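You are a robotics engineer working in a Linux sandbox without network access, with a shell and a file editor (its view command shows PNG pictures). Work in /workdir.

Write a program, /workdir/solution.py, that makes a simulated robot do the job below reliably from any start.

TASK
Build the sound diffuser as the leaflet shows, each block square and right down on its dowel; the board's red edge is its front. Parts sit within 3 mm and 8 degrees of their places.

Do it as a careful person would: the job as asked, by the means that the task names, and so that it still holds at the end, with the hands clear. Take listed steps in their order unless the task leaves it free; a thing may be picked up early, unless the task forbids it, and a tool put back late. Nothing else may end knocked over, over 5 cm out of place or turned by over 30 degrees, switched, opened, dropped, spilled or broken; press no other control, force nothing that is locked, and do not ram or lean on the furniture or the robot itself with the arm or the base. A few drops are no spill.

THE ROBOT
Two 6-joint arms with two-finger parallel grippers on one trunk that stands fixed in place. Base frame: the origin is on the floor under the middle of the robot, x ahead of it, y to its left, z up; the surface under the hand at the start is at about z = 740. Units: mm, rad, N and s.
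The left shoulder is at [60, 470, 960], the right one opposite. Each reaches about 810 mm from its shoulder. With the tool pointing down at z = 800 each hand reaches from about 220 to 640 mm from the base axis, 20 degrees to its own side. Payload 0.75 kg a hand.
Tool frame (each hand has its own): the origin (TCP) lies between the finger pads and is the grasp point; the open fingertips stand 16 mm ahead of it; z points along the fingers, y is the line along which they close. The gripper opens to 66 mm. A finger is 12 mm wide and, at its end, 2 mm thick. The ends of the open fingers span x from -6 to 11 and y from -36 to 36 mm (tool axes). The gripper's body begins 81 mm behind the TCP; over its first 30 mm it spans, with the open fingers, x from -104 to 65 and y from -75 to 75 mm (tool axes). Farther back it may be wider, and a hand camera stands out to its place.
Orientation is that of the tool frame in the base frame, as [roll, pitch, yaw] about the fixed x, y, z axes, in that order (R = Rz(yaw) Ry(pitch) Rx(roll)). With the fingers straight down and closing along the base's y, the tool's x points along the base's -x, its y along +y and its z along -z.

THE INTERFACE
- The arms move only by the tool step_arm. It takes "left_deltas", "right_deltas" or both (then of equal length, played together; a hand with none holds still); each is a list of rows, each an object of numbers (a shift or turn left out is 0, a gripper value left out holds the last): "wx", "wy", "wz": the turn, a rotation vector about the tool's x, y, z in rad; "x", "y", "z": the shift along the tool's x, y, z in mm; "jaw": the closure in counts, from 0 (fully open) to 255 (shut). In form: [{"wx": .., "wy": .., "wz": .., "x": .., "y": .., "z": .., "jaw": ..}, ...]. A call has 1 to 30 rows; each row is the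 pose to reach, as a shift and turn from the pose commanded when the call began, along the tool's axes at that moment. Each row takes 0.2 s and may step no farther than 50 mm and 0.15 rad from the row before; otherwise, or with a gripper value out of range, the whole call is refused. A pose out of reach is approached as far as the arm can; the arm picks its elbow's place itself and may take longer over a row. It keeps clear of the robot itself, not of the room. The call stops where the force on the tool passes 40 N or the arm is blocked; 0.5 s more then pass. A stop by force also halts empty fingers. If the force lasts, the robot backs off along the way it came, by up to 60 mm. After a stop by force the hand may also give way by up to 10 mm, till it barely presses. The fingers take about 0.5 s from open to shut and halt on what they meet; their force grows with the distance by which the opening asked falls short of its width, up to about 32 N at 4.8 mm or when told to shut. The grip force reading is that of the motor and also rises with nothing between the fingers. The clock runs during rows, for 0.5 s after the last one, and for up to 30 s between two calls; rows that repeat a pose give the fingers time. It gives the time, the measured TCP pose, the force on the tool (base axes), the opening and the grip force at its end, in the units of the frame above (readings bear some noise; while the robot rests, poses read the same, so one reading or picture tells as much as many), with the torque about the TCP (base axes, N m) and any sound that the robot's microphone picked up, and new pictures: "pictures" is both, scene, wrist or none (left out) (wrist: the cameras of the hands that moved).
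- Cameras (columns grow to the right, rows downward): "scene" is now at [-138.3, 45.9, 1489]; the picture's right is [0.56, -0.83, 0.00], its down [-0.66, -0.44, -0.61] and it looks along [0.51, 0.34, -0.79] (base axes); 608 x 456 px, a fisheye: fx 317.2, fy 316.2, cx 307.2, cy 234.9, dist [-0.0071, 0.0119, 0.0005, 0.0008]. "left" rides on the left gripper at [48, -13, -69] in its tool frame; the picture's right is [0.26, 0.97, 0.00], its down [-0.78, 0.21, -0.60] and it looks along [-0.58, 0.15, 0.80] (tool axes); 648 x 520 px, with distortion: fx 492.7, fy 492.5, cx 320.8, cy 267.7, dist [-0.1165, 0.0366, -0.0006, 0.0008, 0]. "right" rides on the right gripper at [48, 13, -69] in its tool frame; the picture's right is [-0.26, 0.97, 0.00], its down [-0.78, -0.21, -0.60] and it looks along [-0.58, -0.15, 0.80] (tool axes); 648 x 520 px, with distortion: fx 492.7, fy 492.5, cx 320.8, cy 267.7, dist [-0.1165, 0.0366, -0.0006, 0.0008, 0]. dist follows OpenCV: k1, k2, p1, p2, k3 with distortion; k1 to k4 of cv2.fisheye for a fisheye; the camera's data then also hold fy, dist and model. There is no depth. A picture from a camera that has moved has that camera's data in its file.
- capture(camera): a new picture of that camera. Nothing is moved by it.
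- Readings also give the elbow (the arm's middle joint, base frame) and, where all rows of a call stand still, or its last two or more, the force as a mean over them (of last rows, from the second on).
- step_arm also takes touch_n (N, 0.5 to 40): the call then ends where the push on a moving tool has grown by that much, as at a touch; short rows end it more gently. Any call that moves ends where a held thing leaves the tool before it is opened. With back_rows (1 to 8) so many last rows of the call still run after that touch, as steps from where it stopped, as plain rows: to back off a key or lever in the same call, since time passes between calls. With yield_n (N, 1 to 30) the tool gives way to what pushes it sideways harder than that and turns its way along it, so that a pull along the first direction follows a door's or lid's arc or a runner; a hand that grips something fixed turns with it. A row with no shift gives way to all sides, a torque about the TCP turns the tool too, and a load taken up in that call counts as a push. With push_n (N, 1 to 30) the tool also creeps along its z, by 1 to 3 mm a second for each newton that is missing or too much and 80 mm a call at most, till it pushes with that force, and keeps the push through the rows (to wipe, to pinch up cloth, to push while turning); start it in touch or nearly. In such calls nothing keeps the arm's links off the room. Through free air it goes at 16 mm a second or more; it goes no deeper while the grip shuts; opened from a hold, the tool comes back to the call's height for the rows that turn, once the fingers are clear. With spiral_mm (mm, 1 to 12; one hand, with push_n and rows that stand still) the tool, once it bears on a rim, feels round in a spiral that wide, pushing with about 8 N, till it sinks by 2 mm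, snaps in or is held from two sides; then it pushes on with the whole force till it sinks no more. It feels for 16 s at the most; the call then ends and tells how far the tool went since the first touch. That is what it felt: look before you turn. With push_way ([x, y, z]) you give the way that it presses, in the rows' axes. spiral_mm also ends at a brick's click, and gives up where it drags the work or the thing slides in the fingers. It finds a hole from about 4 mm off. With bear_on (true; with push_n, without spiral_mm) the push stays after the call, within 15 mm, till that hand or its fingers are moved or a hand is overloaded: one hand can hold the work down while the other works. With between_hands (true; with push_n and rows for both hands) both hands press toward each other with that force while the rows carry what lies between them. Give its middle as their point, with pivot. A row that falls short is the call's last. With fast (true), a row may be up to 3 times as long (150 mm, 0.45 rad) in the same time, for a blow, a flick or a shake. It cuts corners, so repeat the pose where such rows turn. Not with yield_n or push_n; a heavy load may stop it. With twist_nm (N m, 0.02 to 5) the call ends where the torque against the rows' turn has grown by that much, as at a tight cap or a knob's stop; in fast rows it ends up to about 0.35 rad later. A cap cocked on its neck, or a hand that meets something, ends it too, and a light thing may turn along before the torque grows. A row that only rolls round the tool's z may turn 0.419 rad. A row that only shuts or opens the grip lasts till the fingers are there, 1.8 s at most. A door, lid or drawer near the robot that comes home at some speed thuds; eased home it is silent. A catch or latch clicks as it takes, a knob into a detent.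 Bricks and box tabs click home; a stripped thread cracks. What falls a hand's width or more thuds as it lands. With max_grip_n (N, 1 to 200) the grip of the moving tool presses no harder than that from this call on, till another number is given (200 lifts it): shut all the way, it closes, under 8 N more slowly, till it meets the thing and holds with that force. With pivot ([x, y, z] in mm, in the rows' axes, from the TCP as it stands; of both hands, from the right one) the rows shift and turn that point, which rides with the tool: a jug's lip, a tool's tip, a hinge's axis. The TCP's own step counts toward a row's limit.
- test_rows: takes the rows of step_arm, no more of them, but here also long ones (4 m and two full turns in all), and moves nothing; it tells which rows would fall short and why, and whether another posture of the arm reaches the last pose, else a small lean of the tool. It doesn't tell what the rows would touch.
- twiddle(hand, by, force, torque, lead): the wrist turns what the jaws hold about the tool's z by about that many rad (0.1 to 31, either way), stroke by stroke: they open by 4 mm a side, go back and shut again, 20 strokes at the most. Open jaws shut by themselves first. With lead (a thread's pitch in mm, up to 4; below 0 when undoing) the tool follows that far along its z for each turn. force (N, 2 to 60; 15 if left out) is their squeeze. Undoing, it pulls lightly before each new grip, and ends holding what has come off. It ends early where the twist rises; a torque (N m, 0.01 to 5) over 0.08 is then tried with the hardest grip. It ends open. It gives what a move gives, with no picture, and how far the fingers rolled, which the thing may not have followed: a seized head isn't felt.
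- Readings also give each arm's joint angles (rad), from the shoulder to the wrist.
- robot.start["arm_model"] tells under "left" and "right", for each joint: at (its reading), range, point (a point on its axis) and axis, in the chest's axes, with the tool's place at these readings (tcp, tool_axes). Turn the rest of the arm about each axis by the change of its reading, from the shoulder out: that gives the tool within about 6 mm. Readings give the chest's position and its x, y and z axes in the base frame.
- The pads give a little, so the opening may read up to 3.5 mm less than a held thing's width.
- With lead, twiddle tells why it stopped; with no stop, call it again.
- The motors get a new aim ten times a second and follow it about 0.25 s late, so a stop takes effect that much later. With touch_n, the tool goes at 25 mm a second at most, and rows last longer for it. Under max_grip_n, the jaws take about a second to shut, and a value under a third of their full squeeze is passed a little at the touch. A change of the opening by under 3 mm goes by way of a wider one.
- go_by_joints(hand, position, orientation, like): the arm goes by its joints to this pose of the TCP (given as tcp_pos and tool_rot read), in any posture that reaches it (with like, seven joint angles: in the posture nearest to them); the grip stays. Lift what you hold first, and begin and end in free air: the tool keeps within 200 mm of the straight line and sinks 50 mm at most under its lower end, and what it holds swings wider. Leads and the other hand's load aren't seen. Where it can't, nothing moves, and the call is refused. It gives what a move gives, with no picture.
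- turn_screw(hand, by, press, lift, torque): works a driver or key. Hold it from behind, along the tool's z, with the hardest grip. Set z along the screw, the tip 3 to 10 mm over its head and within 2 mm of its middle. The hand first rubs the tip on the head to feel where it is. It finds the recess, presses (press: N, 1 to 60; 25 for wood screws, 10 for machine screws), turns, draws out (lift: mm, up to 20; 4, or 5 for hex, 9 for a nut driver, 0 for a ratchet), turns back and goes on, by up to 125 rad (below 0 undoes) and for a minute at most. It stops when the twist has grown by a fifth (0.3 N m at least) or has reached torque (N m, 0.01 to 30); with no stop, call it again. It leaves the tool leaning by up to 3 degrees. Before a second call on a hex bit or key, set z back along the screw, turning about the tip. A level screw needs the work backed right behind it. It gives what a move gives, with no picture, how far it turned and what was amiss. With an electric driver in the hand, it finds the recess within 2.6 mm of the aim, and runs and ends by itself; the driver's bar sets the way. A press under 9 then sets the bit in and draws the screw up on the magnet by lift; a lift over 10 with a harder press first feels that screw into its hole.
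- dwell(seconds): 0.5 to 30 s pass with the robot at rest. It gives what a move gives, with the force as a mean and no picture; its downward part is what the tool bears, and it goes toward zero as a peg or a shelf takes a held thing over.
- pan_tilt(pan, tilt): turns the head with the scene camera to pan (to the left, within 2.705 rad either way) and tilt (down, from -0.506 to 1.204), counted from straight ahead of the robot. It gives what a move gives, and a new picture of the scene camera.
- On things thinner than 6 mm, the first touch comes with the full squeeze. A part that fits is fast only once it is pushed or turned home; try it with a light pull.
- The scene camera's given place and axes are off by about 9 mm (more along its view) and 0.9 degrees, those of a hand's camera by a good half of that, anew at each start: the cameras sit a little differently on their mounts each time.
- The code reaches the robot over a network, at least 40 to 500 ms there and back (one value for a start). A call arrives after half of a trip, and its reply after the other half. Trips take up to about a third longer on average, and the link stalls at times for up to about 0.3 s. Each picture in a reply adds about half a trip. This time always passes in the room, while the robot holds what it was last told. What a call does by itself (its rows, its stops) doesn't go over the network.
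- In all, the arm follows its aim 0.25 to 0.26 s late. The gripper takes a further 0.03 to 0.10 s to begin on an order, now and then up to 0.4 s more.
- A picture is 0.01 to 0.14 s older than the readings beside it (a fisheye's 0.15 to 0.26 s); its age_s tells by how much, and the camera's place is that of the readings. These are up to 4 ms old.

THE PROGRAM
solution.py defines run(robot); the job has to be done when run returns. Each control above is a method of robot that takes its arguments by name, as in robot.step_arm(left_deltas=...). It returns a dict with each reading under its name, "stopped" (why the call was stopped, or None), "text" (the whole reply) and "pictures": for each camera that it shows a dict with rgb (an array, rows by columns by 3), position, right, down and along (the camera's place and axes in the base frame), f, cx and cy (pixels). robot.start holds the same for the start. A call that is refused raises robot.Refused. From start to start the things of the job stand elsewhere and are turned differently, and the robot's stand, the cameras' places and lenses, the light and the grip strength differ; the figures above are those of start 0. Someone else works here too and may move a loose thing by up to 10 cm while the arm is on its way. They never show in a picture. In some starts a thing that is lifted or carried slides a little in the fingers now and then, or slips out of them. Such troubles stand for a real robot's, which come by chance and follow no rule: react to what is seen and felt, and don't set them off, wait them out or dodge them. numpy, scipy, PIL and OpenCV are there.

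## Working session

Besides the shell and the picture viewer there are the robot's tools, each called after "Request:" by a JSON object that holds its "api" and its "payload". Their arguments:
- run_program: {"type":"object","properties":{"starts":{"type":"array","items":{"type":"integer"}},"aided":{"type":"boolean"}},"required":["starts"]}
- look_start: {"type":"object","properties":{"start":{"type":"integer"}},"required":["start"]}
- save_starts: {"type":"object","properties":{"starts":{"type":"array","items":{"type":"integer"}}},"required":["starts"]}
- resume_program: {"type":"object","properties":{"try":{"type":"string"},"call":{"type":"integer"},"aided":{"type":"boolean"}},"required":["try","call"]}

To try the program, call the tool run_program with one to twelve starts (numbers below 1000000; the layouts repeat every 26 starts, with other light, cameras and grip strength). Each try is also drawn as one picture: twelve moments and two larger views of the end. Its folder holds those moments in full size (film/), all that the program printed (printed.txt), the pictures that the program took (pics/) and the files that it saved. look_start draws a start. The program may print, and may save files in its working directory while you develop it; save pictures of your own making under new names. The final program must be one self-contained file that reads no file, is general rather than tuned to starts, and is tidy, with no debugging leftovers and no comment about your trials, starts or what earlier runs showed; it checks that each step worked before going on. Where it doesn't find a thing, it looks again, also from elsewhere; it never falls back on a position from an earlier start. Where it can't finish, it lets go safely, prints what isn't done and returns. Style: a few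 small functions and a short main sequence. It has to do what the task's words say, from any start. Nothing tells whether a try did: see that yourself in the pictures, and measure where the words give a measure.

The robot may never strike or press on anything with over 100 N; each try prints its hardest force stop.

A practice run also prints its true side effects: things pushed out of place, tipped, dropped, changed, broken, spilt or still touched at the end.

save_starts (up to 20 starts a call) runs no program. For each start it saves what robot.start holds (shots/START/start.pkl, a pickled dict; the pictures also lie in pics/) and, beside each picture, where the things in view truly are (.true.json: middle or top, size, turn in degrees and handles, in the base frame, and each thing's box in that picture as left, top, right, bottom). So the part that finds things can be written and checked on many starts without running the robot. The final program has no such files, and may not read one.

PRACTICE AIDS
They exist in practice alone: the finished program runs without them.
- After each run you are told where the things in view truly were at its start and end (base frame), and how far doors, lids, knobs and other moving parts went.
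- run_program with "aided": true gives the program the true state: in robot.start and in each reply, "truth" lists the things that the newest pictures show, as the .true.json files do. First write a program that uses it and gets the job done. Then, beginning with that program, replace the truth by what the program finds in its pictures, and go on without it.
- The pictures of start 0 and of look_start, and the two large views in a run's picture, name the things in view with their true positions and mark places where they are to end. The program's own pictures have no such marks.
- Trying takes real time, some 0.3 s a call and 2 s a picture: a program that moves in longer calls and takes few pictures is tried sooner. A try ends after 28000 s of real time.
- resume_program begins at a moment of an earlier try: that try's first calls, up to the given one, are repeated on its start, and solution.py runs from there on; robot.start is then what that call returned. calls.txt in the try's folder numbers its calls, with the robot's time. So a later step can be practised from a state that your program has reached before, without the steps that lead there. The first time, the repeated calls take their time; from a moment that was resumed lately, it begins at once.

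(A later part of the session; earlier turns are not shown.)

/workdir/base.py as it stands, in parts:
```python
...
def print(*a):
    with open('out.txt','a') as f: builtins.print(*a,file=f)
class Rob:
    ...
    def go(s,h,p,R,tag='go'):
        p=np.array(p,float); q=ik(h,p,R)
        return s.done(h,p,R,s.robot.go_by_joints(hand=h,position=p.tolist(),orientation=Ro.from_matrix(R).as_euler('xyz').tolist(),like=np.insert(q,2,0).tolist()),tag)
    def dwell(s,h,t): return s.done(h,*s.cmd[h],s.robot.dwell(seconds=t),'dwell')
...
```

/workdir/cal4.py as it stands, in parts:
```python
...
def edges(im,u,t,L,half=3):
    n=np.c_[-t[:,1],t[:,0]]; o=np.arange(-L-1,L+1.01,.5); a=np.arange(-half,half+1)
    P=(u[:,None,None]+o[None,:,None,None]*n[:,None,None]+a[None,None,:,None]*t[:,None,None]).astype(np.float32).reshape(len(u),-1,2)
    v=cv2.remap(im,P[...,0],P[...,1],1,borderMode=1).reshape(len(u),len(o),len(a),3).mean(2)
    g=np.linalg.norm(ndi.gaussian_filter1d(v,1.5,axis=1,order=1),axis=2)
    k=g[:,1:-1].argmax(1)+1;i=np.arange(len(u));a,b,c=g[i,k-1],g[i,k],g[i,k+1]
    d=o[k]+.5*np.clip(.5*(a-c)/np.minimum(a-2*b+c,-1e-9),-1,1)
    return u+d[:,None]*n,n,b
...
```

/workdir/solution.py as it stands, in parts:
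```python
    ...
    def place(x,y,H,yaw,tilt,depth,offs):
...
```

View /workdir/v/a.png

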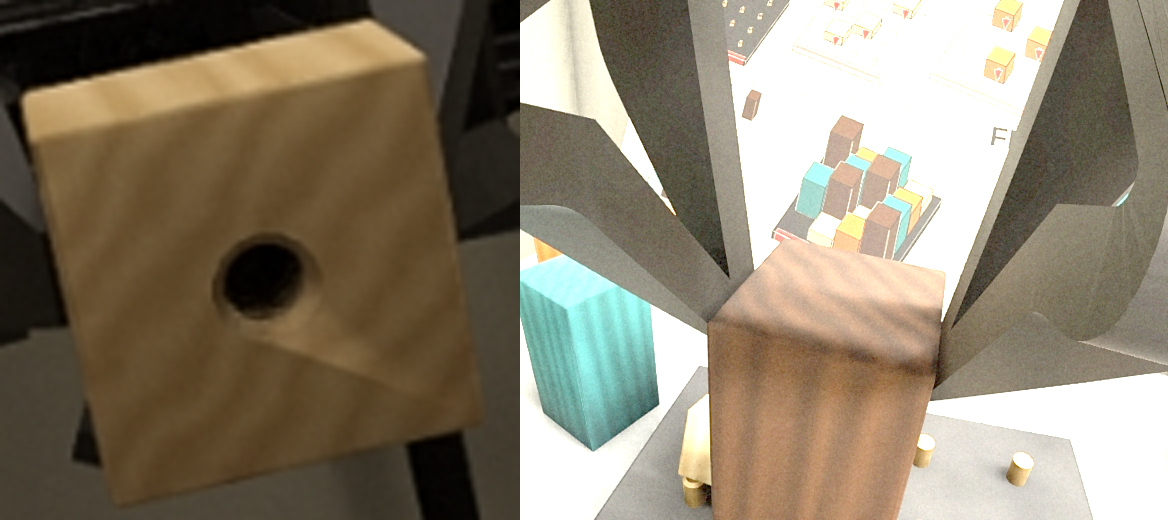

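```bash
cd /workdir
mkdir -p src; cat > src/a_geo.py <<'E'
"""Builds the sound diffuser: fifteen blocks, the shortest first, each onto its dowel.

Both arms first calibrate themselves on the board's dowels. The left hand sets all blocks; one
that it cannot take where it stands is first moved to a better spot. Poses are 4 x 4 matrices.
"""
import itertools

import cv2
import numpy as np
from numpy.linalg import inv, norm
from scipy import ndimage
from scipy.optimize import least_squares
from scipy.spatial.transform import Rotation

DEG = np.pi / 180
TABLE = 740.0

# The leaflet: its steps in order, and its view from above with the red edge below the last row.
HEIGHT = {"cream": 25.0, "orange": 50.0, "teal": 75.0, "brown": 100.0}
LEAFLET = (("brown", "orange", "teal", "cream"),
           ("cream", "teal", "brown", "orange"),
           ("teal", "brown", "cream", "teal"),
           (None, "cream", "orange", "brown"))
SIDE, PITCH, BOARD_SIZE, DOWEL_LENGTH = 38.0, 40.0, (180.0, 180.0, 18.0), 12.0
CELLS = [(kind, np.array([(j - 1.5) * PITCH, (1.5 - i) * PITCH, BOARD_SIZE[2]]))
         for i, row in enumerate(LEAFLET) for j, kind in enumerate(row) if kind]
DOWEL_HEADS = np.array([place + [0, 0, DOWEL_LENGTH - 0.6] for _, place in CELLS])


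class Trouble(Exception):
    """A step did not go as planned."""


# ---------------------------------------------------------------- geometry

def shift(x=0.0, y=0.0, z=0.0):
    pose = np.eye(4)
    pose[:3, 3] = x, y, z
    return pose


def turn(axis, angle):
    i, j = {"x": (1, 2), "y": (2, 0), "z": (0, 1)}[axis]
    pose = np.eye(4)
    pose[i, i] = pose[j, j] = np.cos(angle)
    pose[j, i] = np.sin(angle)
    pose[i, j] = -pose[j, i]
    return pose


def carry(pose, points):
    return np.asarray(points, float) @ pose[:3, :3].T + pose[:3, 3]


def nudge(pose, step):
    """The pose shifted by step[:3] and turned about its own origin by the vector step[3:6]."""
    moved = shift(*step[:3]) @ pose
    moved[:3, :3] = Rotation.from_rotvec(step[3:6]).as_matrix() @ pose[:3, :3]
    return moved


def gap(start, end):
    """The step that nudges start to end."""
    return np.r_[end[:3, 3] - start[:3, 3],
                 Rotation.from_matrix(end[:3, :3] @ start[:3, :3].T).as_rotvec()]


def unit(vectors):
    return vectors / np.maximum(norm(vectors, axis=-1, keepdims=True), 1e-9)


def heading(vector):
    return np.arctan2(vector[1], vector[0])


def wrap(angle, period=2 * np.pi):
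    return (angle + period / 2) % period - period / 2


def lattice(xs, ys, zs):
    return np.stack(np.meshgrid(xs, ys, zs, indexing="ij"), -1).astype(float)


class Box:
    """A block, the board or an obstacle. Its origin is the middle of its foot."""

    def __init__(self, kind, pose, size=None):
        self.kind, self.pose = kind, pose
        self.half = np.array(size or (SIDE, SIDE, HEIGHT[kind])) / 2

    @property
    def frame(self):
        return self.pose @ shift(z=self.half[2])

    @property
    def middle(self):
        return self.frame[:3, 3]

    @property
    def top(self):
        return self.middle[2] + abs(self.pose[2, :3]) @ self.half

    @property
    def upright(self):
        return self.pose[2, 2] > 0.99

    def distance(self, points):
        beyond = abs((points - self.middle) @ self.pose[:3, :3]) - self.half
        return norm(np.maximum(beyond, 0), axis=-1) + np.minimum(beyond.max(-1), 0)

    def hides(self, eye, points, margin=0.0):
        start = (eye - self.middle) @ self.pose[:3, :3]
        ray = (points - eye) @ self.pose[:3, :3] + 1e-9
        a, b = (-self.half - margin - start) / ray, (self.half + margin - start) / ray
        enter, leave = np.minimum(a, b).max(-1), np.maximum(a, b).min(-1)
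        return (enter < leave) & (enter < 1) & (leave > 0)


E
cat > src/b_arm.py <<'E'
# ---------------------------------------------------------------- arms

UPPER_ARM, FOREARM, HAND, REACH = (60.0, 0.0, 300.0), 300.0, 200.0, 601.5
JOINT_RANGE = np.array([[-3.0, -1.7, 0.3, -2.9, 0.15, -2.95], [3.0, 1.19, 3.0, 2.9, 2.12, 2.95]])
LIGHT_JOINTS = [0, 3, 4, 5]
# How far the joints trail their command, for a rising and for a sinking hand.
LAG_RISING = np.array([0, 0.038, 0.012, 0, 0, 0])
LAG_SINKING = np.array([0, 0.007, 0.001, 0, 0, 0])
PINCH = shift(3.5, 0, 14)
WIDE_OPEN = 66.0
# A finger's outline for shut jaws: outer edge, tip, inner edge.
FINGER_EDGES = np.array([[(14.63, 15.0, -15), (8.31, 2.39, 15.45)],
                         [(7.5, -0.31, 15.45), (-0.4, -0.31, 15.45)],
                         [(-1.32, -0.31, 15.45), (-18.25, 4.25, -33.3)]])
# Spread of an arm's errors: camera mount, joint zeros, sag under load, footing.
ERROR_SPREAD = np.r_[[6] * 3, [0.5 * DEG] * 3, [2 * DEG] * 6, [0.3 * DEG] * 4, 3, 3, 1.5]


def pointing(yaw, tilt):
    """Fingers down, then tilted outward along the heading yaw."""
    return turn("z", yaw) @ turn("y", np.pi - tilt)


def finger_edges(width):
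    return np.array([(FINGER_EDGES + [0, width / 2, 0]) * [1, side, 1] for side in (1, -1)])


class Chain:
    """The kinematics of one arm, with what is known of its errors."""

    def __init__(self, name):
        self.name, self.sign = name, {"left": -1, "right": 1}[name]
        self.shoulder = np.array([60.0, -470.0 * self.sign, 960.0])
        self.errors = np.zeros(len(ERROR_SPREAD))
        along = unit(np.array([-0.5765, -0.1527 * self.sign, 0.8027]))
        right = unit(np.cross(along, [0, 0, 1]))
        self.bracket = shift(47.8, 12.66 * self.sign, -69.2)
        self.bracket[:3, :3] = np.c_[right, np.cross(along, right), along]

    @property
    def mount(self):
        return nudge(self.bracket, self.errors)

    def links(self, joints):
        """The frames of the six joints and of the tool."""
        offsets = (self.shoulder, (), UPPER_ARM, (0, 0, FOREARM), (), ())
        frames = [np.eye(4)]
        for offset, axis, angle in zip(offsets, "zyyzyz", joints):
            angle *= self.sign if axis == "z" else 1
            frames.append(frames[-1] @ shift(*offset) @ turn(axis, angle))
        return frames[1:] + [frames[-1] @ shift(z=HAND)]

    def forward(self, joints):
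        return self.links(joints)[-1]

    def jacobian(self, links, point):
        axes = np.array([link[:3, 2] * self.sign if axis == "z" else link[:3, 1]
                         for link, axis in zip(links, "zyyzyz")])
        return np.c_[np.cross(axes, point - np.array(links)[:6, :3, 3]), axes].T

    def wrist(self, pose):
        return pose[:3, 3] - HAND * pose[:3, 2] - self.shoulder - self.errors[16:]

    def inverse(self, pose):
        wrist, upper = self.wrist(pose), norm(UPPER_ARM)
        crook = np.arctan2(UPPER_ARM[0], UPPER_ARM[2])
        span = min(norm(wrist), REACH + 1)
        bend = np.arccos((span ** 2 - upper ** 2 - FOREARM ** 2) / (2 * upper * FOREARM))
        lift = (np.arctan2(norm(wrist[:2]), wrist[2])
                - np.arctan2(FOREARM * np.sin(bend), upper + FOREARM * np.cos(bend)))
        rest = (turn("z", heading(wrist)) @ turn("y", lift + bend)).T @ pose
        return np.array([self.sign * heading(wrist), lift - crook, bend + crook,
                         self.sign * heading(rest[:2, 2]), np.arccos(np.clip(rest[2, 2], -1, 1)),
                         self.sign * np.arctan2(rest[2, 1], -rest[2, 0])])

    def reaches(self, pose, spare=0.0):
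        if norm(self.wrist(pose)) > REACH - spare:
            return False
        joints = self.inverse(pose) - self.errors[6:12]
        return bool(np.all((joints > JOINT_RANGE[0]) & (joints < JOINT_RANGE[1])))

    def leaned(self, pose):
        """The pose, leaned toward the shoulder as far as it takes to reach it."""
        axis = unit(np.cross(pose[:3, 2], pose[:3, 3] - self.shoulder))
        for angle in np.arange(0, 60, 0.5) * DEG:
            leaning = nudge(pose, np.r_[0, 0, 0, axis * angle])
            if norm(self.wrist(leaning)) <= REACH:
                return leaning
        raise Trouble("a place is out of reach")

    def misreading(self, joints):
        """How far the joints truly stand from their readings."""
        links = self.links(joints)
        masses = ((1, 0.8, carry(links[1], (42, 0, 210))), (2, 0.75, carry(links[2], (0, 0, 180))),
                  (4, 0.75, carry(links[5], (-8, 0, 85))))
        load = sum(-0.0098 * mass * self.jacobian(links, middle)[2] * (np.arange(6) <= last)
                   for last, mass, middle in masses)
        return self.errors[6:12] + np.r_[0, self.errors[12:16], 0] * load

    def corrected(self, read_pose, joints):
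        """Where the tool truly is at these readings."""
        true = self.forward(joints + self.misreading(joints))
        return shift(*self.errors[16:]) @ true @ inv(self.forward(joints)) @ read_pose

    def aim(self, pose):
        """The joint readings at which the tool truly has this pose."""
        joints = self.inverse(self.leaned(pose))
        return joints - self.misreading(joints)


class Arm(Chain):
    """One arm with its gripper and its camera."""

    def __init__(self, robot, name):
        super().__init__(name)
        self.robot, self.reply = robot, robot.start
        self.rest = shift(310, -300 * self.sign, 1020) @ pointing(0, 0)
        self.lag, self.order, self.goal = LAG_RISING, None, None

    def read(self, what):
        return np.array(self.reply[f"{self.name}_{what}"], float)

    def readings(self):
        pose = shift(*self.read("tcp_pos"))
        pose[:3, :3] = Rotation.from_euler("xyz", self.read("tool_rot")).as_matrix()
        return pose, np.delete(self.read("joint angles"), 2)

    @property
    def pose(self):
        return self.corrected(*self.readings())

    def restart(self, pose):
        """Goes to a pose in free air by an absolute command, on which later rows build."""
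        order = self.aim(pose) - LAG_RISING
        target = self.forward(order)
        self.reply = self.robot.go_by_joints(
            hand=self.name, position=target[:3, 3].tolist(), like=np.insert(order, 2, 0).tolist(),
            orientation=Rotation.from_matrix(target[:3, :3]).as_euler("xyz").tolist())
        self.lag, self.order, self.goal = LAG_RISING, order, pose

    def send(self, orders, **extra):
        """Plays joint commands as rows."""
        for first in range(0, len(orders), 30):
            part, back = orders[first:first + 30], inv(self.forward(self.order))
            rows = [dict(zip(("x", "y", "z", "wx", "wy", "wz"),
                             gap(np.eye(4), back @ self.forward(order)).tolist()), **extra)
                    for order in part]
            self.reply = self.robot.step_arm(**{f"{self.name}_deltas": rows})
            self.order = part[-1]
            if self.reply["stopped"] or "out of reach" in self.reply["text"]:
                self.order = None
                raise Trouble(f"the {self.name} arm stopped: {self.reply['stopped'] or 'no reach'}")

    def follow(self, poses, lag=None, stride=30.0):
        """Moves through the poses, by at most stride mm a row."""
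        self.lag = self.lag if lag is None else lag
        orders = [self.order]
        for pose in poses:
            start, end = orders[-1], self.aim(pose) - self.lag
            for count in itertools.count(1):
                part = np.linspace(start, end, count + 1)
                frames = [self.forward(order) for order in part]
                steps = np.array([gap(a, b) for a, b in zip(frames, frames[1:])])
                if np.all(norm(steps.reshape(-1, 2, 3), axis=2) < [stride, 0.14]):
                    break
            orders += list(part[1:])
        self.goal = poses[-1]
        self.send(orders[1:] + orders[-1:])

    def travel(self, pose, height):
        """Rises to the height, crosses over and comes down to the pose."""
        ends = [shift(z=max(0, height - end[2, 3])) @ end for end in (self.goal, pose)]
        joints = np.linspace(*[self.inverse(self.leaned(end)) for end in ends], 7)[1:-1]
        across = [shift(*self.errors[16:]) @ self.forward(each) for each in joints]
        across = [shift(z=max(0, height - each[2, 3])) @ each for each in across]
        self.follow(line(self.goal, ends[0]) + across + line(ends[1], pose), LAG_RISING)

    def open(self, width):
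        self.send([self.order] * 4, jaw=int(np.interp(width, (0, 38, 50, 66), (255, 110, 60, 0))))

    def look(self):
        self.reply = self.robot.dwell(seconds=0.5)
        picture = self.robot.capture(camera=self.name)["pictures"][self.name]
        return View(self, picture)


def line(start, end):
    step = gap(start, end)
    return [nudge(start, step * part) for part in np.linspace(0, 1, int(norm(step[:3]) / 25) + 2)]


E
cat > src/c_view.py <<'E'
# ---------------------------------------------------------------- pictures

WORK_AREA = ((230.0, 780.0), (-270.0, 450.0))


class Picture:
    """A picture with its lens and the camera's pose."""

    def __init__(self, picture):
        self.rgb = np.asarray(picture["rgb"], np.float32)
        self.lens = picture
        self.pose = shift(*picture["position"])
        self.pose[:3, :3] = np.c_[picture["right"], picture["down"], picture["along"]]
        self.clear = np.pad(np.ones(np.subtract(self.rgb.shape[:2], 8), np.float32), 4)

    @property
    def eye(self):
        return self.pose[:3, 3]

    def project(self, points, pose=None):
        local = carry(inv(self.pose if pose is None else pose), points)
        flat = local[..., :2] / np.maximum(local[..., 2:], 1)
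        radius, k = norm(flat, axis=-1, keepdims=True) + 1e-9, self.lens["dist"]
        if self.lens["model"] == "fisheye":
            angle = np.arctan(radius)
            flat = flat / radius * angle * np.polyval(np.r_[k[::-1], 1], angle ** 2)
        else:
            square, skew = np.minimum(radius, 1.5) ** 2, np.array([k[3], k[2]])
            flat = (flat * (np.polyval([k[4], k[1], k[0], 1], square) + 2 * (flat @ skew)[..., None])
                    + square * skew)
        return flat * [self.lens["f"], self.lens["fy"]] + [self.lens["cx"], self.lens["cy"]]

    def at(self, image, points):
        return pixels(image, self.project(points))

    def shows(self, points, boxes=(), margin=1.5):
        seen = self.at(self.clear, points) > 0.99
        for box in boxes:
            seen &= ~box.hides(self.eye, points, margin)
        return seen


class View(Picture):
    """A picture from a hand's camera."""

    def __init__(self, arm, picture):
        super().__init__(picture)
        self.arm, self.readings, self.width = arm, arm.readings(), arm.read("width")
        self.frame = self.clear
        self.locate()

    def locate(self):
        """Places the camera and masks the fingers by the arm's calibration."""
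        self.pose = self.arm.corrected(*self.readings) @ self.arm.mount
        self.clear = self.frame.copy()
        for outer, _, inner in self.project(finger_edges(self.width), self.arm.mount):
            wedge = np.int32([outer[1] + 900 * unit(outer[0] - outer[1]), outer[1], inner[0],
                              inner[0] + 900 * unit(inner[1] - inner[0])])
            cv2.fillPoly(self.clear, [wedge], 0)
            cv2.polylines(self.clear, [wedge], False, 0, 12)


def pixels(image, places):
    """The image's values at pixel places of any shape; zero outside of it."""
    flat = np.clip(places.reshape(-1, 2), -9, 9999).astype(np.float32)
    rows = np.pad(flat, ((0, 512 - len(flat) % 512), (0, 0))).reshape(-1, 512, 2)
    values = cv2.remap(image, rows, None, cv2.INTER_LINEAR).reshape((-1,) + image.shape[2:])
    return values[:len(flat)].reshape(places.shape[:-1] + image.shape[2:])


def plane(z, step):
    return lattice(*(np.arange(*span, step) for span in WORK_AREA), [z])[:, :, 0]


def along_edges(edges, count):
    """Points spread along each edge, with the edge's direction at each."""
    part = ((np.arange(count) + 0.5) / count)[:, None]
    points = edges[:, None, 0] * (1 - part) + edges[:, None, 1] * part
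    return points.reshape(-1, 3), np.repeat(unit(edges[:, 1] - edges[:, 0]), count, 0)


def find_edges(rgb, places, ways, span):
    """Seeks an edge beside each pixel place. Gives its normal, its offset and its contrast."""
    normals, offsets = ways[:, ::-1] * [-1, 1], np.arange(-span - 4, span + 4.1, 0.5)
    grid = (places[:, None, None] + offsets[:, None, None] * normals[:, None, None]
            + np.arange(-4, 5)[:, None] * ways[:, None, None])
    profile = pixels(rgb, np.clip(grid, 0, np.subtract(rgb.shape[1::-1], 1))).mean(2)
    slope = (ndimage.gaussian_filter1d(profile, 2, axis=1, order=1)
             / (ndimage.gaussian_filter1d(profile, 12, axis=1) + 6))
    shade = slope.mean(2)
    contrast = 7 * np.sqrt(shade ** 2 + 4 * ((slope - shade[..., None]) ** 2).sum(2))
    peaks = (contrast == ndimage.maximum_filter1d(contrast, 3, axis=1)) & (abs(offsets) <= span)
    best = np.maximum((contrast * peaks / (1 + (offsets / span) ** 2)).argmax(1), 1)
    rows = np.arange(len(best))
    before, here, after = (contrast[rows, best + k] for k in (-1, 0, 1))
    fine = np.clip((before - after) / np.minimum(before - 2 * here + after, -1e-9), -1, 1) / 4
    return normals, offsets[best] + fine, here * peaks[rows, best]


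def dowel_heads(picture, guesses, span):
    """Centres each guess on a bright disc within span. Gives the points and which were found."""
    bright = picture.rgb @ np.float32([0.6, 1, -0.6]) + 6
    ticks = np.arange(-span - 7, span + 7.1, 0.5)
    patch = lattice(ticks, ticks, [0])[:, :, 0]
    values = ndimage.gaussian_filter(picture.at(bright, guesses[:, None, None] + patch), (0, 4, 4))
    values *= norm(patch, axis=2) <= span
    points = guesses + patch.reshape(-1, 3)[values.reshape(len(guesses), -1).argmax(1)]
    patch = patch[norm(patch, axis=2) < 7]
    radius = norm(patch, axis=1)
    for _ in range(3):
        values = picture.at(bright, points[:, None] + patch)
        values /= np.maximum(np.median(values[:, radius < 2], axis=1, keepdims=True), 1)
        weights = np.clip((values - 0.55) / 0.15, 0, 1) * (radius < 5.5)
        points = points + weights @ patch / np.maximum(weights.sum(1, keepdims=True), 1)
    area = weights.sum(1) / 4
    return points, (area > 28) & (area < 64)


def find_board(picture):
    """The board's pose and its dowels' heads, by the dowels' pattern and the red edge, or None."""
    grid = plane(TABLE + DOWEL_HEADS[0, 2], 2)
    bright = np.log(picture.at(picture.rgb @ np.float32([0.6, 1, -0.6]), grid).clip(0) + 12)
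    ring = abs(np.hypot(*np.mgrid[-5:6, -5:6]) - 4.5) < 0.5
    spots = ndimage.gaussian_filter(bright, 0.8) - ndimage.percentile_filter(bright, 85, footprint=ring)
    heads = grid[(spots == ndimage.maximum_filter(spots, 9)) & (spots > 0.15) & picture.shows(grid)]
    strip = lattice(np.arange(-70, 71, 20), np.arange(-95, -74, 2), [BOARD_SIZE[2]])[:, :, 0]
    best, most = None, 8
    for a, b in itertools.permutations(heads, 2):
        if abs(norm(b - a) - 2 * PITCH) > 9:
            continue
        for dowel in DOWEL_HEADS[[0, 1, 4, 5, 8, 9, 12]]:
            pose = shift(*a) @ turn("z", heading(b - a)) @ shift(*-dowel)
            apart = norm(carry(pose, DOWEL_HEADS)[:, None] - heads, axis=2)
            score = np.clip(1 - (apart.min(1) / 14) ** 2, 0, 1).sum()
            if score > most:
                rgb = picture.at(picture.rgb, carry(pose, strip)) + 5
                if np.sum((rgb[..., 0] / rgb[..., 1]).max(1) > 1.6) >= 4:
                    best, most = (pose, heads[apart.argmin(1)], apart.min(1) < 12), score
    return best


# ---------------------------------------------------------------- calibration

def sight_board(view):
    """The camera's pose in the board's frame, if nearly all dowels are in the picture."""
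    found = find_board(view)
    if found is None or found[2].sum() < 13:
        return None
    heads, good = dowel_heads(view, found[1], 2)
    good &= found[2]
    if good.sum() < 10:
        return None
    guess, seen = inv(found[0]) @ view.pose, view.project(heads[good])
    fit = least_squares(lambda step: (view.project(DOWEL_HEADS[good], nudge(guess, step)) - seen).ravel(),
                        np.zeros(6), loss="soft_l1", f_scale=0.2, x_scale=[1] * 3 + [0.003] * 3)
    return nudge(guess, fit.x) if np.median(abs(fit.fun)) < 0.3 else None


def sight_fingers(views):
    """Finds the open fingers, which stay put from view to view. Gives a measure of a mount's misfit."""
    view, rgb = views[0], np.mean([view.rgb for view in views], axis=0)
    points, ways = along_edges(finger_edges(WIDE_OPEN).reshape(-1, 2, 3), 10)
    slope = ndimage.gaussian_gradient_magnitude(np.log(rgb.sum(2) + 20), 3)
    ticks = np.arange(-18, 18.1, 1.2)
    shifts = lattice(ticks, ticks, ticks).reshape(-1, 1, 3)
    score = np.sqrt(pixels(slope, view.project(points - shifts, view.arm.bracket))).sum(1)
    mount = shift(*shifts[score.argmax(), 0]) @ view.arm.bracket

    def misfit(trial):
        return ((view.project(points, trial) - places) * normals).sum(1)[good] - offsets[good]

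    for span in (10, 5, 3):
        places = view.project(points, mount)
        normals, offsets, contrast = find_edges(
            rgb, places, unit(view.project(points + 0.1 * ways, mount) - places), span)
        good = (contrast > 0.15) & (pixels(view.frame, places) > 0.99)
        mount = shift(*least_squares(lambda step: misfit(shift(*step) @ mount), np.zeros(3),
                                     loss="soft_l1").x) @ mount
    return misfit


def calibrate(arms, views, board_pose):
    """Fits both arms' errors and the board's pose to the views. Gives the board."""
    sights = [(view, view.sight) for view in views if view.sight is not None]
    fingers = [sight_fingers([view for view in views if view.arm is arm]) for arm in arms]
    spread = np.r_[np.tile(ERROR_SPREAD, len(arms)), 50, 50, 0.2]
    heads = shift(z=DOWEL_HEADS[0, 2])

    def adopt(values):
        for arm, errors in zip(arms, np.split((values * spread)[:-3], len(arms))):
            arm.errors = errors
        x, y, yaw = (values * spread)[-3:]
        return nudge(board_pose, [x, y, 0, 0, 0, yaw])

    def misfit(values):
        board = adopt(values)
        parts = [gap(board @ heads, view.arm.corrected(*view.readings) @ view.arm.mount @ inv(sight) @ heads)
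                 / np.repeat([0.3, 0.08 * DEG], 3) for view, sight in sights]
        return np.concatenate(parts + [measure(arm.mount) for arm, measure in zip(arms, fingers)] + [values])

    fit = least_squares(misfit, np.zeros(len(spread)), loss="soft_l1", f_scale=2.5, max_nfev=25, ftol=1e-4)
    board = Box("board", adopt(fit.x), BOARD_SIZE)
    for view in views:
        view.locate()
    note("calibrated", len(sights), len(views), fit.nfev, np.round(fit.fun[:6 * len(sights)].reshape(-1, 6).std(0), 2), np.round(np.median(abs(fit.fun[6 * len(sights):-len(spread)])), 2), np.round(fit.x, 1), board.middle, heading(board.pose[:, 0]) / DEG)
    return board


def viewpoint(arm, point, swing, tilt, distance):
    """A tool pose from which the point shows between the fingertips, or None."""
    pose = pointing(heading(point - arm.shoulder) + arm.sign * swing * DEG, tilt * DEG)
    sight = pose[:3, :3] @ unit(PINCH[:3, 3] - arm.bracket[:3, 3])
    for farther in range(0, 160, 20):
        tool = shift(*point - sight * (distance + farther)) @ pose @ inv(PINCH)
        if tool[2, 3] > TABLE + 165 and arm.reaches(tool, 3) and tool[0, 3] > 240:
            return tool
    return None


E
cat > src/z_main.py <<'E'
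BOARD_VIEWS = ((40, 0, 200), (40, 30, 200), (85, 12, 200), (120, -10, 200), (20, 15, 160), (0, -15, 200), (0, 35, 240), (0, 0, 300),
               (-20, 10, 160), (-50, 25, 200), (-50, 0, 180), (-90, 5, 200), (-130, -15, 220), (-160, -30, 260))
SURVEY = {"left": ((380, 290), (380, 100), (560, 60), (690, 150), (640, 320), (520, 290)),
          "right": ((360, -110), (380, 30), (520, -10), (660, 0), (640, -140), (500, -130))}


def run(robot):
    arms = [Arm(robot, "left"), Arm(robot, "right")]
    for arm in arms:
        arm.restart(arm.rest)
    found = find_board(Picture(robot.pan_tilt(pan=0.15, tilt=0.85)["pictures"]["scene"]))
    note("scene", found[0][:3, 3], heading(found[0][:, 0]) / DEG, found[2].sum())
    middle = carry(found[0], (0, 0, 25))
    views = []
    for arm in arms:
        poses = [viewpoint(arm, middle, -s * (1 if arm.name == "left" else -1), t, d) for s, t, d in BOARD_VIEWS]
        for x, y in SURVEY[arm.name]:
            for swing in (-35, 35):
                poses.append(next((p for t in range(-15, 30, 5) if (p := viewpoint(arm, np.array([x, y, TABLE + 40]), swing, t, 260)) is not None), None))
        note([p is not None for p in poses])
        for pose in poses:
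            if pose is not None:
                arm.travel(pose, TABLE + 170)
                views.append(arm.look())
                views[-1].sight = sight_board(views[-1])
                note(arm.name, np.round(pose[:3, 3]), np.round(gap(pose, arm.pose)[:3]), views[-1].sight is not None)
        arm.travel(arm.rest, TABLE + 170)
    board = calibrate(arms, views, found[0])
    keep("survey", (arms, views, board))
E
cat > mk.sh <<'E'
#!/bin/bash
# dev build: main_dev.py keeps note()/keep() lines; main.py has them stripped
cd /workdir
cat src/*.py > main_dev.py
grep -vE '^\s*(note|keep)\(' main_dev.py > main.py
if [ "$1" = final ]; then cp main.py solution.py; else cp dev.py solution.py; fi
E
chmod +x mk.sh
cat > dev.py <<'E'
import sys; sys.path.insert(0,'/workdir')
import pickle,time,shutil,traceback,copy,numpy as np,cv2
import main_dev as M
np.set_printoptions(suppress=True,linewidth=250,precision=2)
class Rec:
    def __init__(s,robot): s.robot=robot; s.start=robot.start; s.Refused=robot.Refused; s.log=[]; s.n=0; s.t=0; s.truth=None
    def __getattr__(s,k):
        f=getattr(s.robot,k)
        def g(**kw):
            r=f(**kw); s.n+=1; s.t=r.get('time',s.t); s.truth=r.get('truth',s.truth)
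            s.log.append((k,kw,{a:b for a,b in r.items() if a!='pictures'}))
            ex=[l for l in r['text'].split('\n') if l.split(':')[0] not in r and l!='taken']
            if ex or r.get('stopped') or 'sound' in r['text']: M.note('REPLY',k,ex,r.get('stopped'),[l for l in r['text'].split('\n') if 'sound' in l])
            return r
        return g
def slim(o):
    if isinstance(o,M.Arm): c=M.Chain(o.name); c.errors=o.errors.copy(); return c
    if isinstance(o,M.View): return dict(view=1,arm=slim(o.arm),readings=o.readings,width=o.width,pose=o.pose.copy(),lens={k:v for k,v in o.lens.items() if k!='rgb'},png=cv2.imencode('.png',o.rgb.astype(np.uint8))[1],sight=getattr(o,'sight',None))
    if isinstance(o,(list,tuple)): return [slim(x) for x in o]
    return copy.deepcopy(o)
def run(robot):
    shutil.copy('/workdir/main_dev.py','main_used.py')
    r=Rec(robot); f=open('out.txt','w'); K=open('keep.pkl','wb'); t0=time.time()
    def note(*a): print(f'[{r.n} {r.t:.0f}s]',*a,file=f,flush=True)
    def keep(tag,o): pickle.dump((tag,r.n,slim(o),r.truth),K); K.flush()
    M.note=note; M.keep=keep; M.REC=r
    try: M.run(r)
    except Exception: note(traceback.format_exc()); print(traceback.format_exc()[-600:])
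    finally:
        note('real',round(time.time()-t0),'cpu',round(time.process_time())); pickle.dump(r.log,open('rec.pkl','wb'))
E
./mk.sh; df -h . | tail -1
```

```text
/dev/vda        252G  2.0G   80G   3% /
```

Request:
{"api": "run_program", "payload": {"starts": [13], "aided": true}}

```text
start 13: the program ran to its end; ended at 195 s after 120 calls; force stops 0; side effects: none; picture: runs/007_start13/film.png
truly, at the start (base frame, mm): dowelled board middle [530.0, 130.0, 755.0], turned -90.0 degrees; short cream block middle [354.0, 292.0, 752.0], turned -108.0 degrees; short cream block middle [402.0, 17.0, 752.0], turned -99.0 degrees; short cream block middle [383.0, -78.0, 752.0], turned -73.0 degrees; short cream block middle [447.0, 345.0, 752.0], turned -97.0 degrees; teal block middle [448.0, 281.0, 777.0], turned -81.0 degrees; teal block middle [375.0, 174.0, 777.0], turned 171.0 degrees; orange block middle [480.0, -79.0, 765.0], turned -82.0 degrees; teal block middle [592.0, 354.0, 777.0], turned -70.0 degrees; teal block middle [529.0, 296.0, 777.0], turned -76.0 degrees; tall brown block middle [478.0, -10.0, 790.0], turned 88.0 degrees; orange block middle [542.0, -97.0, 765.0], turned -67.0 degrees; orange block middle [691.0, 367.0, 765.0], turned -82.0 degrees; tall brown block middle [633.0, 277.0, 790.0], turned 70.0 degrees; tall brown block middle [661.0, 58.0, 790.0], turned -84.0 degrees; tall brown block middle [649.0, -106.0, 790.0], turned -116.0 degrees
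truly, at the end (base frame, mm): dowelled board middle [530.0, 130.0, 755.0], turned -90.0 degrees; short cream block middle [354.0, 292.0, 752.0], turned -108.0 degrees; short cream block middle [402.0, 17.0, 752.0], turned -99.0 degrees; short cream block middle [383.0, -78.0, 752.0], turned -73.0 degrees; short cream block middle [447.0, 345.0, 752.0], turned -97.0 degrees; teal block middle [448.0, 281.0, 777.0], turned -81.0 degrees; teal block middle [375.0, 174.0, 777.0], turned 171.0 degrees; orange block middle [480.0, -79.0, 765.0], turned -82.0 degrees; teal block middle [592.0, 354.0, 777.0], turned -70.0 degrees; teal block middle [529.0, 296.0, 777.0], turned -76.0 degrees; tall brown block middle [478.0, -10.0, 790.0], turned 88.0 degrees; orange block middle [542.0, -97.0, 765.0], turned -67.0 degrees; orange block middle [691.0, 367.0, 765.0], turned -82.0 degrees; tall brown block middle [633.0, 277.0, 790.0], turned 70.0 degrees; tall brown block middle [661.0, 58.0, 790.0], turned -84.0 degrees; tall brown block middle [649.0, -106.0, 790.0], turned -116.0 degrees
```

```bash
cd /workdir; d=$(ls -d runs/*|tail -1); cat $d/out.txt; du -sh $d
```

```text
[3 4s] scene [516. 130. 740.] -90.0 15
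[3 4s] [True, True, False, False, True, False, True, True, True, True, True, True, True, True, True, True, True, True, True, True, True, True, True, True, True, True]
[6 9s] left [428.  98. 954.] [ 1. -0. 17.] True
[9 12s] left [296.  83. 915.] [ 1. -3.  2.] True
[12 16s] left [392. 142. 910.] [-0. -0.  1.] True
[15 20s] left [276. 259. 913.] [ 3. -3.  8.] True
[18 25s] left [ 383.  179. 1041.] [-2.  1. 15.] True
[21 29s] left [436. 208. 920.] [ 3. -3. 19.] True
[24 33s] left [477. 305. 910.] [ 5. -1. 19.] True
[27 36s] left [487. 209. 936.] [ 2. -0. 17.] True
[30 40s] left [558. 231. 945.] [ 0. -2. 17.] True
[33 44s] left [550. 168. 990.] [-0.  0. -6.] True
[36 48s] left [ 508.  169. 1033.] [ 2. -1.  1.] True
[40 58s] left [ 333.  251. 1044.] [ 2. -2.  4.] False
[43 62s] left [ 327.  321. 1044.] [ 2. -1.  5.] True
[46 68s] left [ 322.   79. 1044.] [ 1.  3. 15.] True
[49 73s] left [ 340.  147. 1044.] [ 1. -1.  1.] False
[52 78s] left [400.  37. 997.] [-0.  3. 17.] True
[55 83s] left [ 495.  164. 1021.] [-2. -1. 18.] False
[58 88s] left [504.  89. 967.] [ 0.  0. 19.] False
[61 93s] left [585. 273. 997.] [ 1. -1. -3.] False
[64 98s] left [ 542.  246. 1021.] [ 1.  0. -0.] False
[67 103s] left [ 551.  371. 1031.] [ 2. -2. -1.] False
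[70 108s] left [ 478.  244. 1044.] [1. 1. 5.] False
[73 113s] left [ 463.  313. 1044.] [ 2. -1.  1.] True
[74 117s] [False, True, False, False, True, False, True, False, False, False, False, False, False, False, True, True, True, True, True, True, True, True, True, True, True, True]
[77 122s] right [492. -94. 915.] [-1.  0. 17.] False
[80 126s] right [450.   8. 924.] [ 1.  0. 19.] True
[83 130s] right [321. -61. 913.] [3. 2. 4.] True
[86 136s] right [ 302.  -90. 1044.] [-2. -2. 15.] False
[89 141s] right [ 321. -158. 1044.] [1. 2. 2.] True
[92 146s] right [ 258.   17. 1021.] [-0. -4. 17.] True
[95 151s] right [ 349.  -67. 1031.] [-0.  2. -1.] False
[98 156s] right [359.  -3. 997.] [-0. -1. 17.] False
[101 161s] right [ 465. -120. 1021.] [-2. -0. 16.] True
[104 166s] right [434.  25. 961.] [ 1. -0. 19.] False
[107 171s] right [ 563. -183. 1012.] [ 1.  1. -5.] False
[110 176s] right [486. -91. 997.] [ 1. -0.  7.] False
[113 181s] right [ 550. -250. 1010.] [ 2.  1. -3.] False
[116 186s] right [ 402. -100. 1031.] [ 2. -0. -4.] False
[119 191s] right [ 445. -190. 1038.] [ 1.  3. -1.] True
[120 195s] calibrated 21 38 20 [0.69 0.82 1.   0.87 1.01 0.76] 0.07 [ 0.5  0.8 -1.2  0.3  1.2  1.   0.5  0.1 -0.1 -1.2 -1.1 -0.6 -0.   0.1  1.1  0.  -0.1  0.4  0.5  0.1  0.2  0.  -0.5 -1.   0.3 -0.5  0.   0.3  1.5 -0.4  0.5  0.  -0.9  0.5 -0.   0.1 -0.4  1.3  0.4  0.  -0. ] [536.12 131.13 749.  ] -90.1470892013979
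[120 195s] real 170 cpu 16
45M	runs/007_start13
```

```bash
cd /workdir && ls && cat mk.sh && cat dev.py
```

```text
__pycache__
an1.py
base.py
cal1.pkl
cal1.py
cal2.py
cal3.py
cal4.py
cal5.py
cams.pkl
dev.py
kin.py
lay.py
main.py
main_dev.py
mk.sh
mont.py
pics
reach.py
runs
shots
solution.py
src
start0
v
#!/bin/bash
# dev build: main_dev.py keeps note()/keep() lines; main.py has them stripped
cd /workdir
cat src/*.py > main_dev.py
grep -vE '^\s*(note|keep)\(' main_dev.py > main.py
if [ "$1" = final ]; then cp main.py solution.py; else cp dev.py solution.py; fi
import sys; sys.path.insert(0,'/workdir')
import pickle,time,shutil,traceback,copy,numpy as np,cv2
import main_dev as M
np.set_printoptions(suppress=True,linewidth=250,precision=2)
class Rec:
    def __init__(s,robot): s.robot=robot; s.start=robot.start; s.Refused=robot.Refused; s.log=[]; s.n=0; s.t=0; s.truth=None
    def __getattr__(s,k):
        f=getattr(s.robot,k)
        def g(**kw):
            r=f(**kw); s.n+=1; s.t=r.get('time',s.t); s.truth=r.get('truth',s.truth)
            s.log.append((k,kw,{a:b for a,b in r.items() if a!='pictures'}))
            ex=[l for l in r['text'].split('\n') if l.split(':')[0] not in r and l!='taken']
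            if ex or r.get('stopped') or 'sound' in r['text']: M.note('REPLY',k,ex,r.get('stopped'),[l for l in r['text'].split('\n') if 'sound' in l])
            return r
        return g
def slim(o):
    if isinstance(o,M.Arm): c=M.Chain(o.name); c.errors=o.errors.copy(); return c
    if isinstance(o,M.View): return dict(view=1,arm=slim(o.arm),readings=o.readings,width=o.width,pose=o.pose.copy(),lens={k:v for k,v in o.lens.items() if k!='rgb'},png=cv2.imencode('.png',o.rgb.astype(np.uint8))[1],sight=getattr(o,'sight',None))
    if isinstance(o,(list,tuple)): return [slim(x) for x in o]
    return copy.deepcopy(o)
def run(robot):
    shutil.copy('/workdir/main_dev.py','main_used.py')
    r=Rec(robot); f=open('out.txt','w'); K=open('keep.pkl','wb'); t0=time.time()
    def note(*a): print(f'[{r.n} {r.t:.0f}s]',*a,file=f,flush=True)
    def keep(tag,o): pickle.dump((tag,r.n,slim(o),r.truth),K); K.flush()
    M.note=note; M.keep=keep; M.REC=r
    try: M.run(r)
    except Exception: note(traceback.format_exc()); print(traceback.format_exc()[-600:])
    finally:
        note('real',round(time.time()-t0),'cpu',round(time.process_time())); pickle.dump(r.log,open('rec.pkl','wb'))
```

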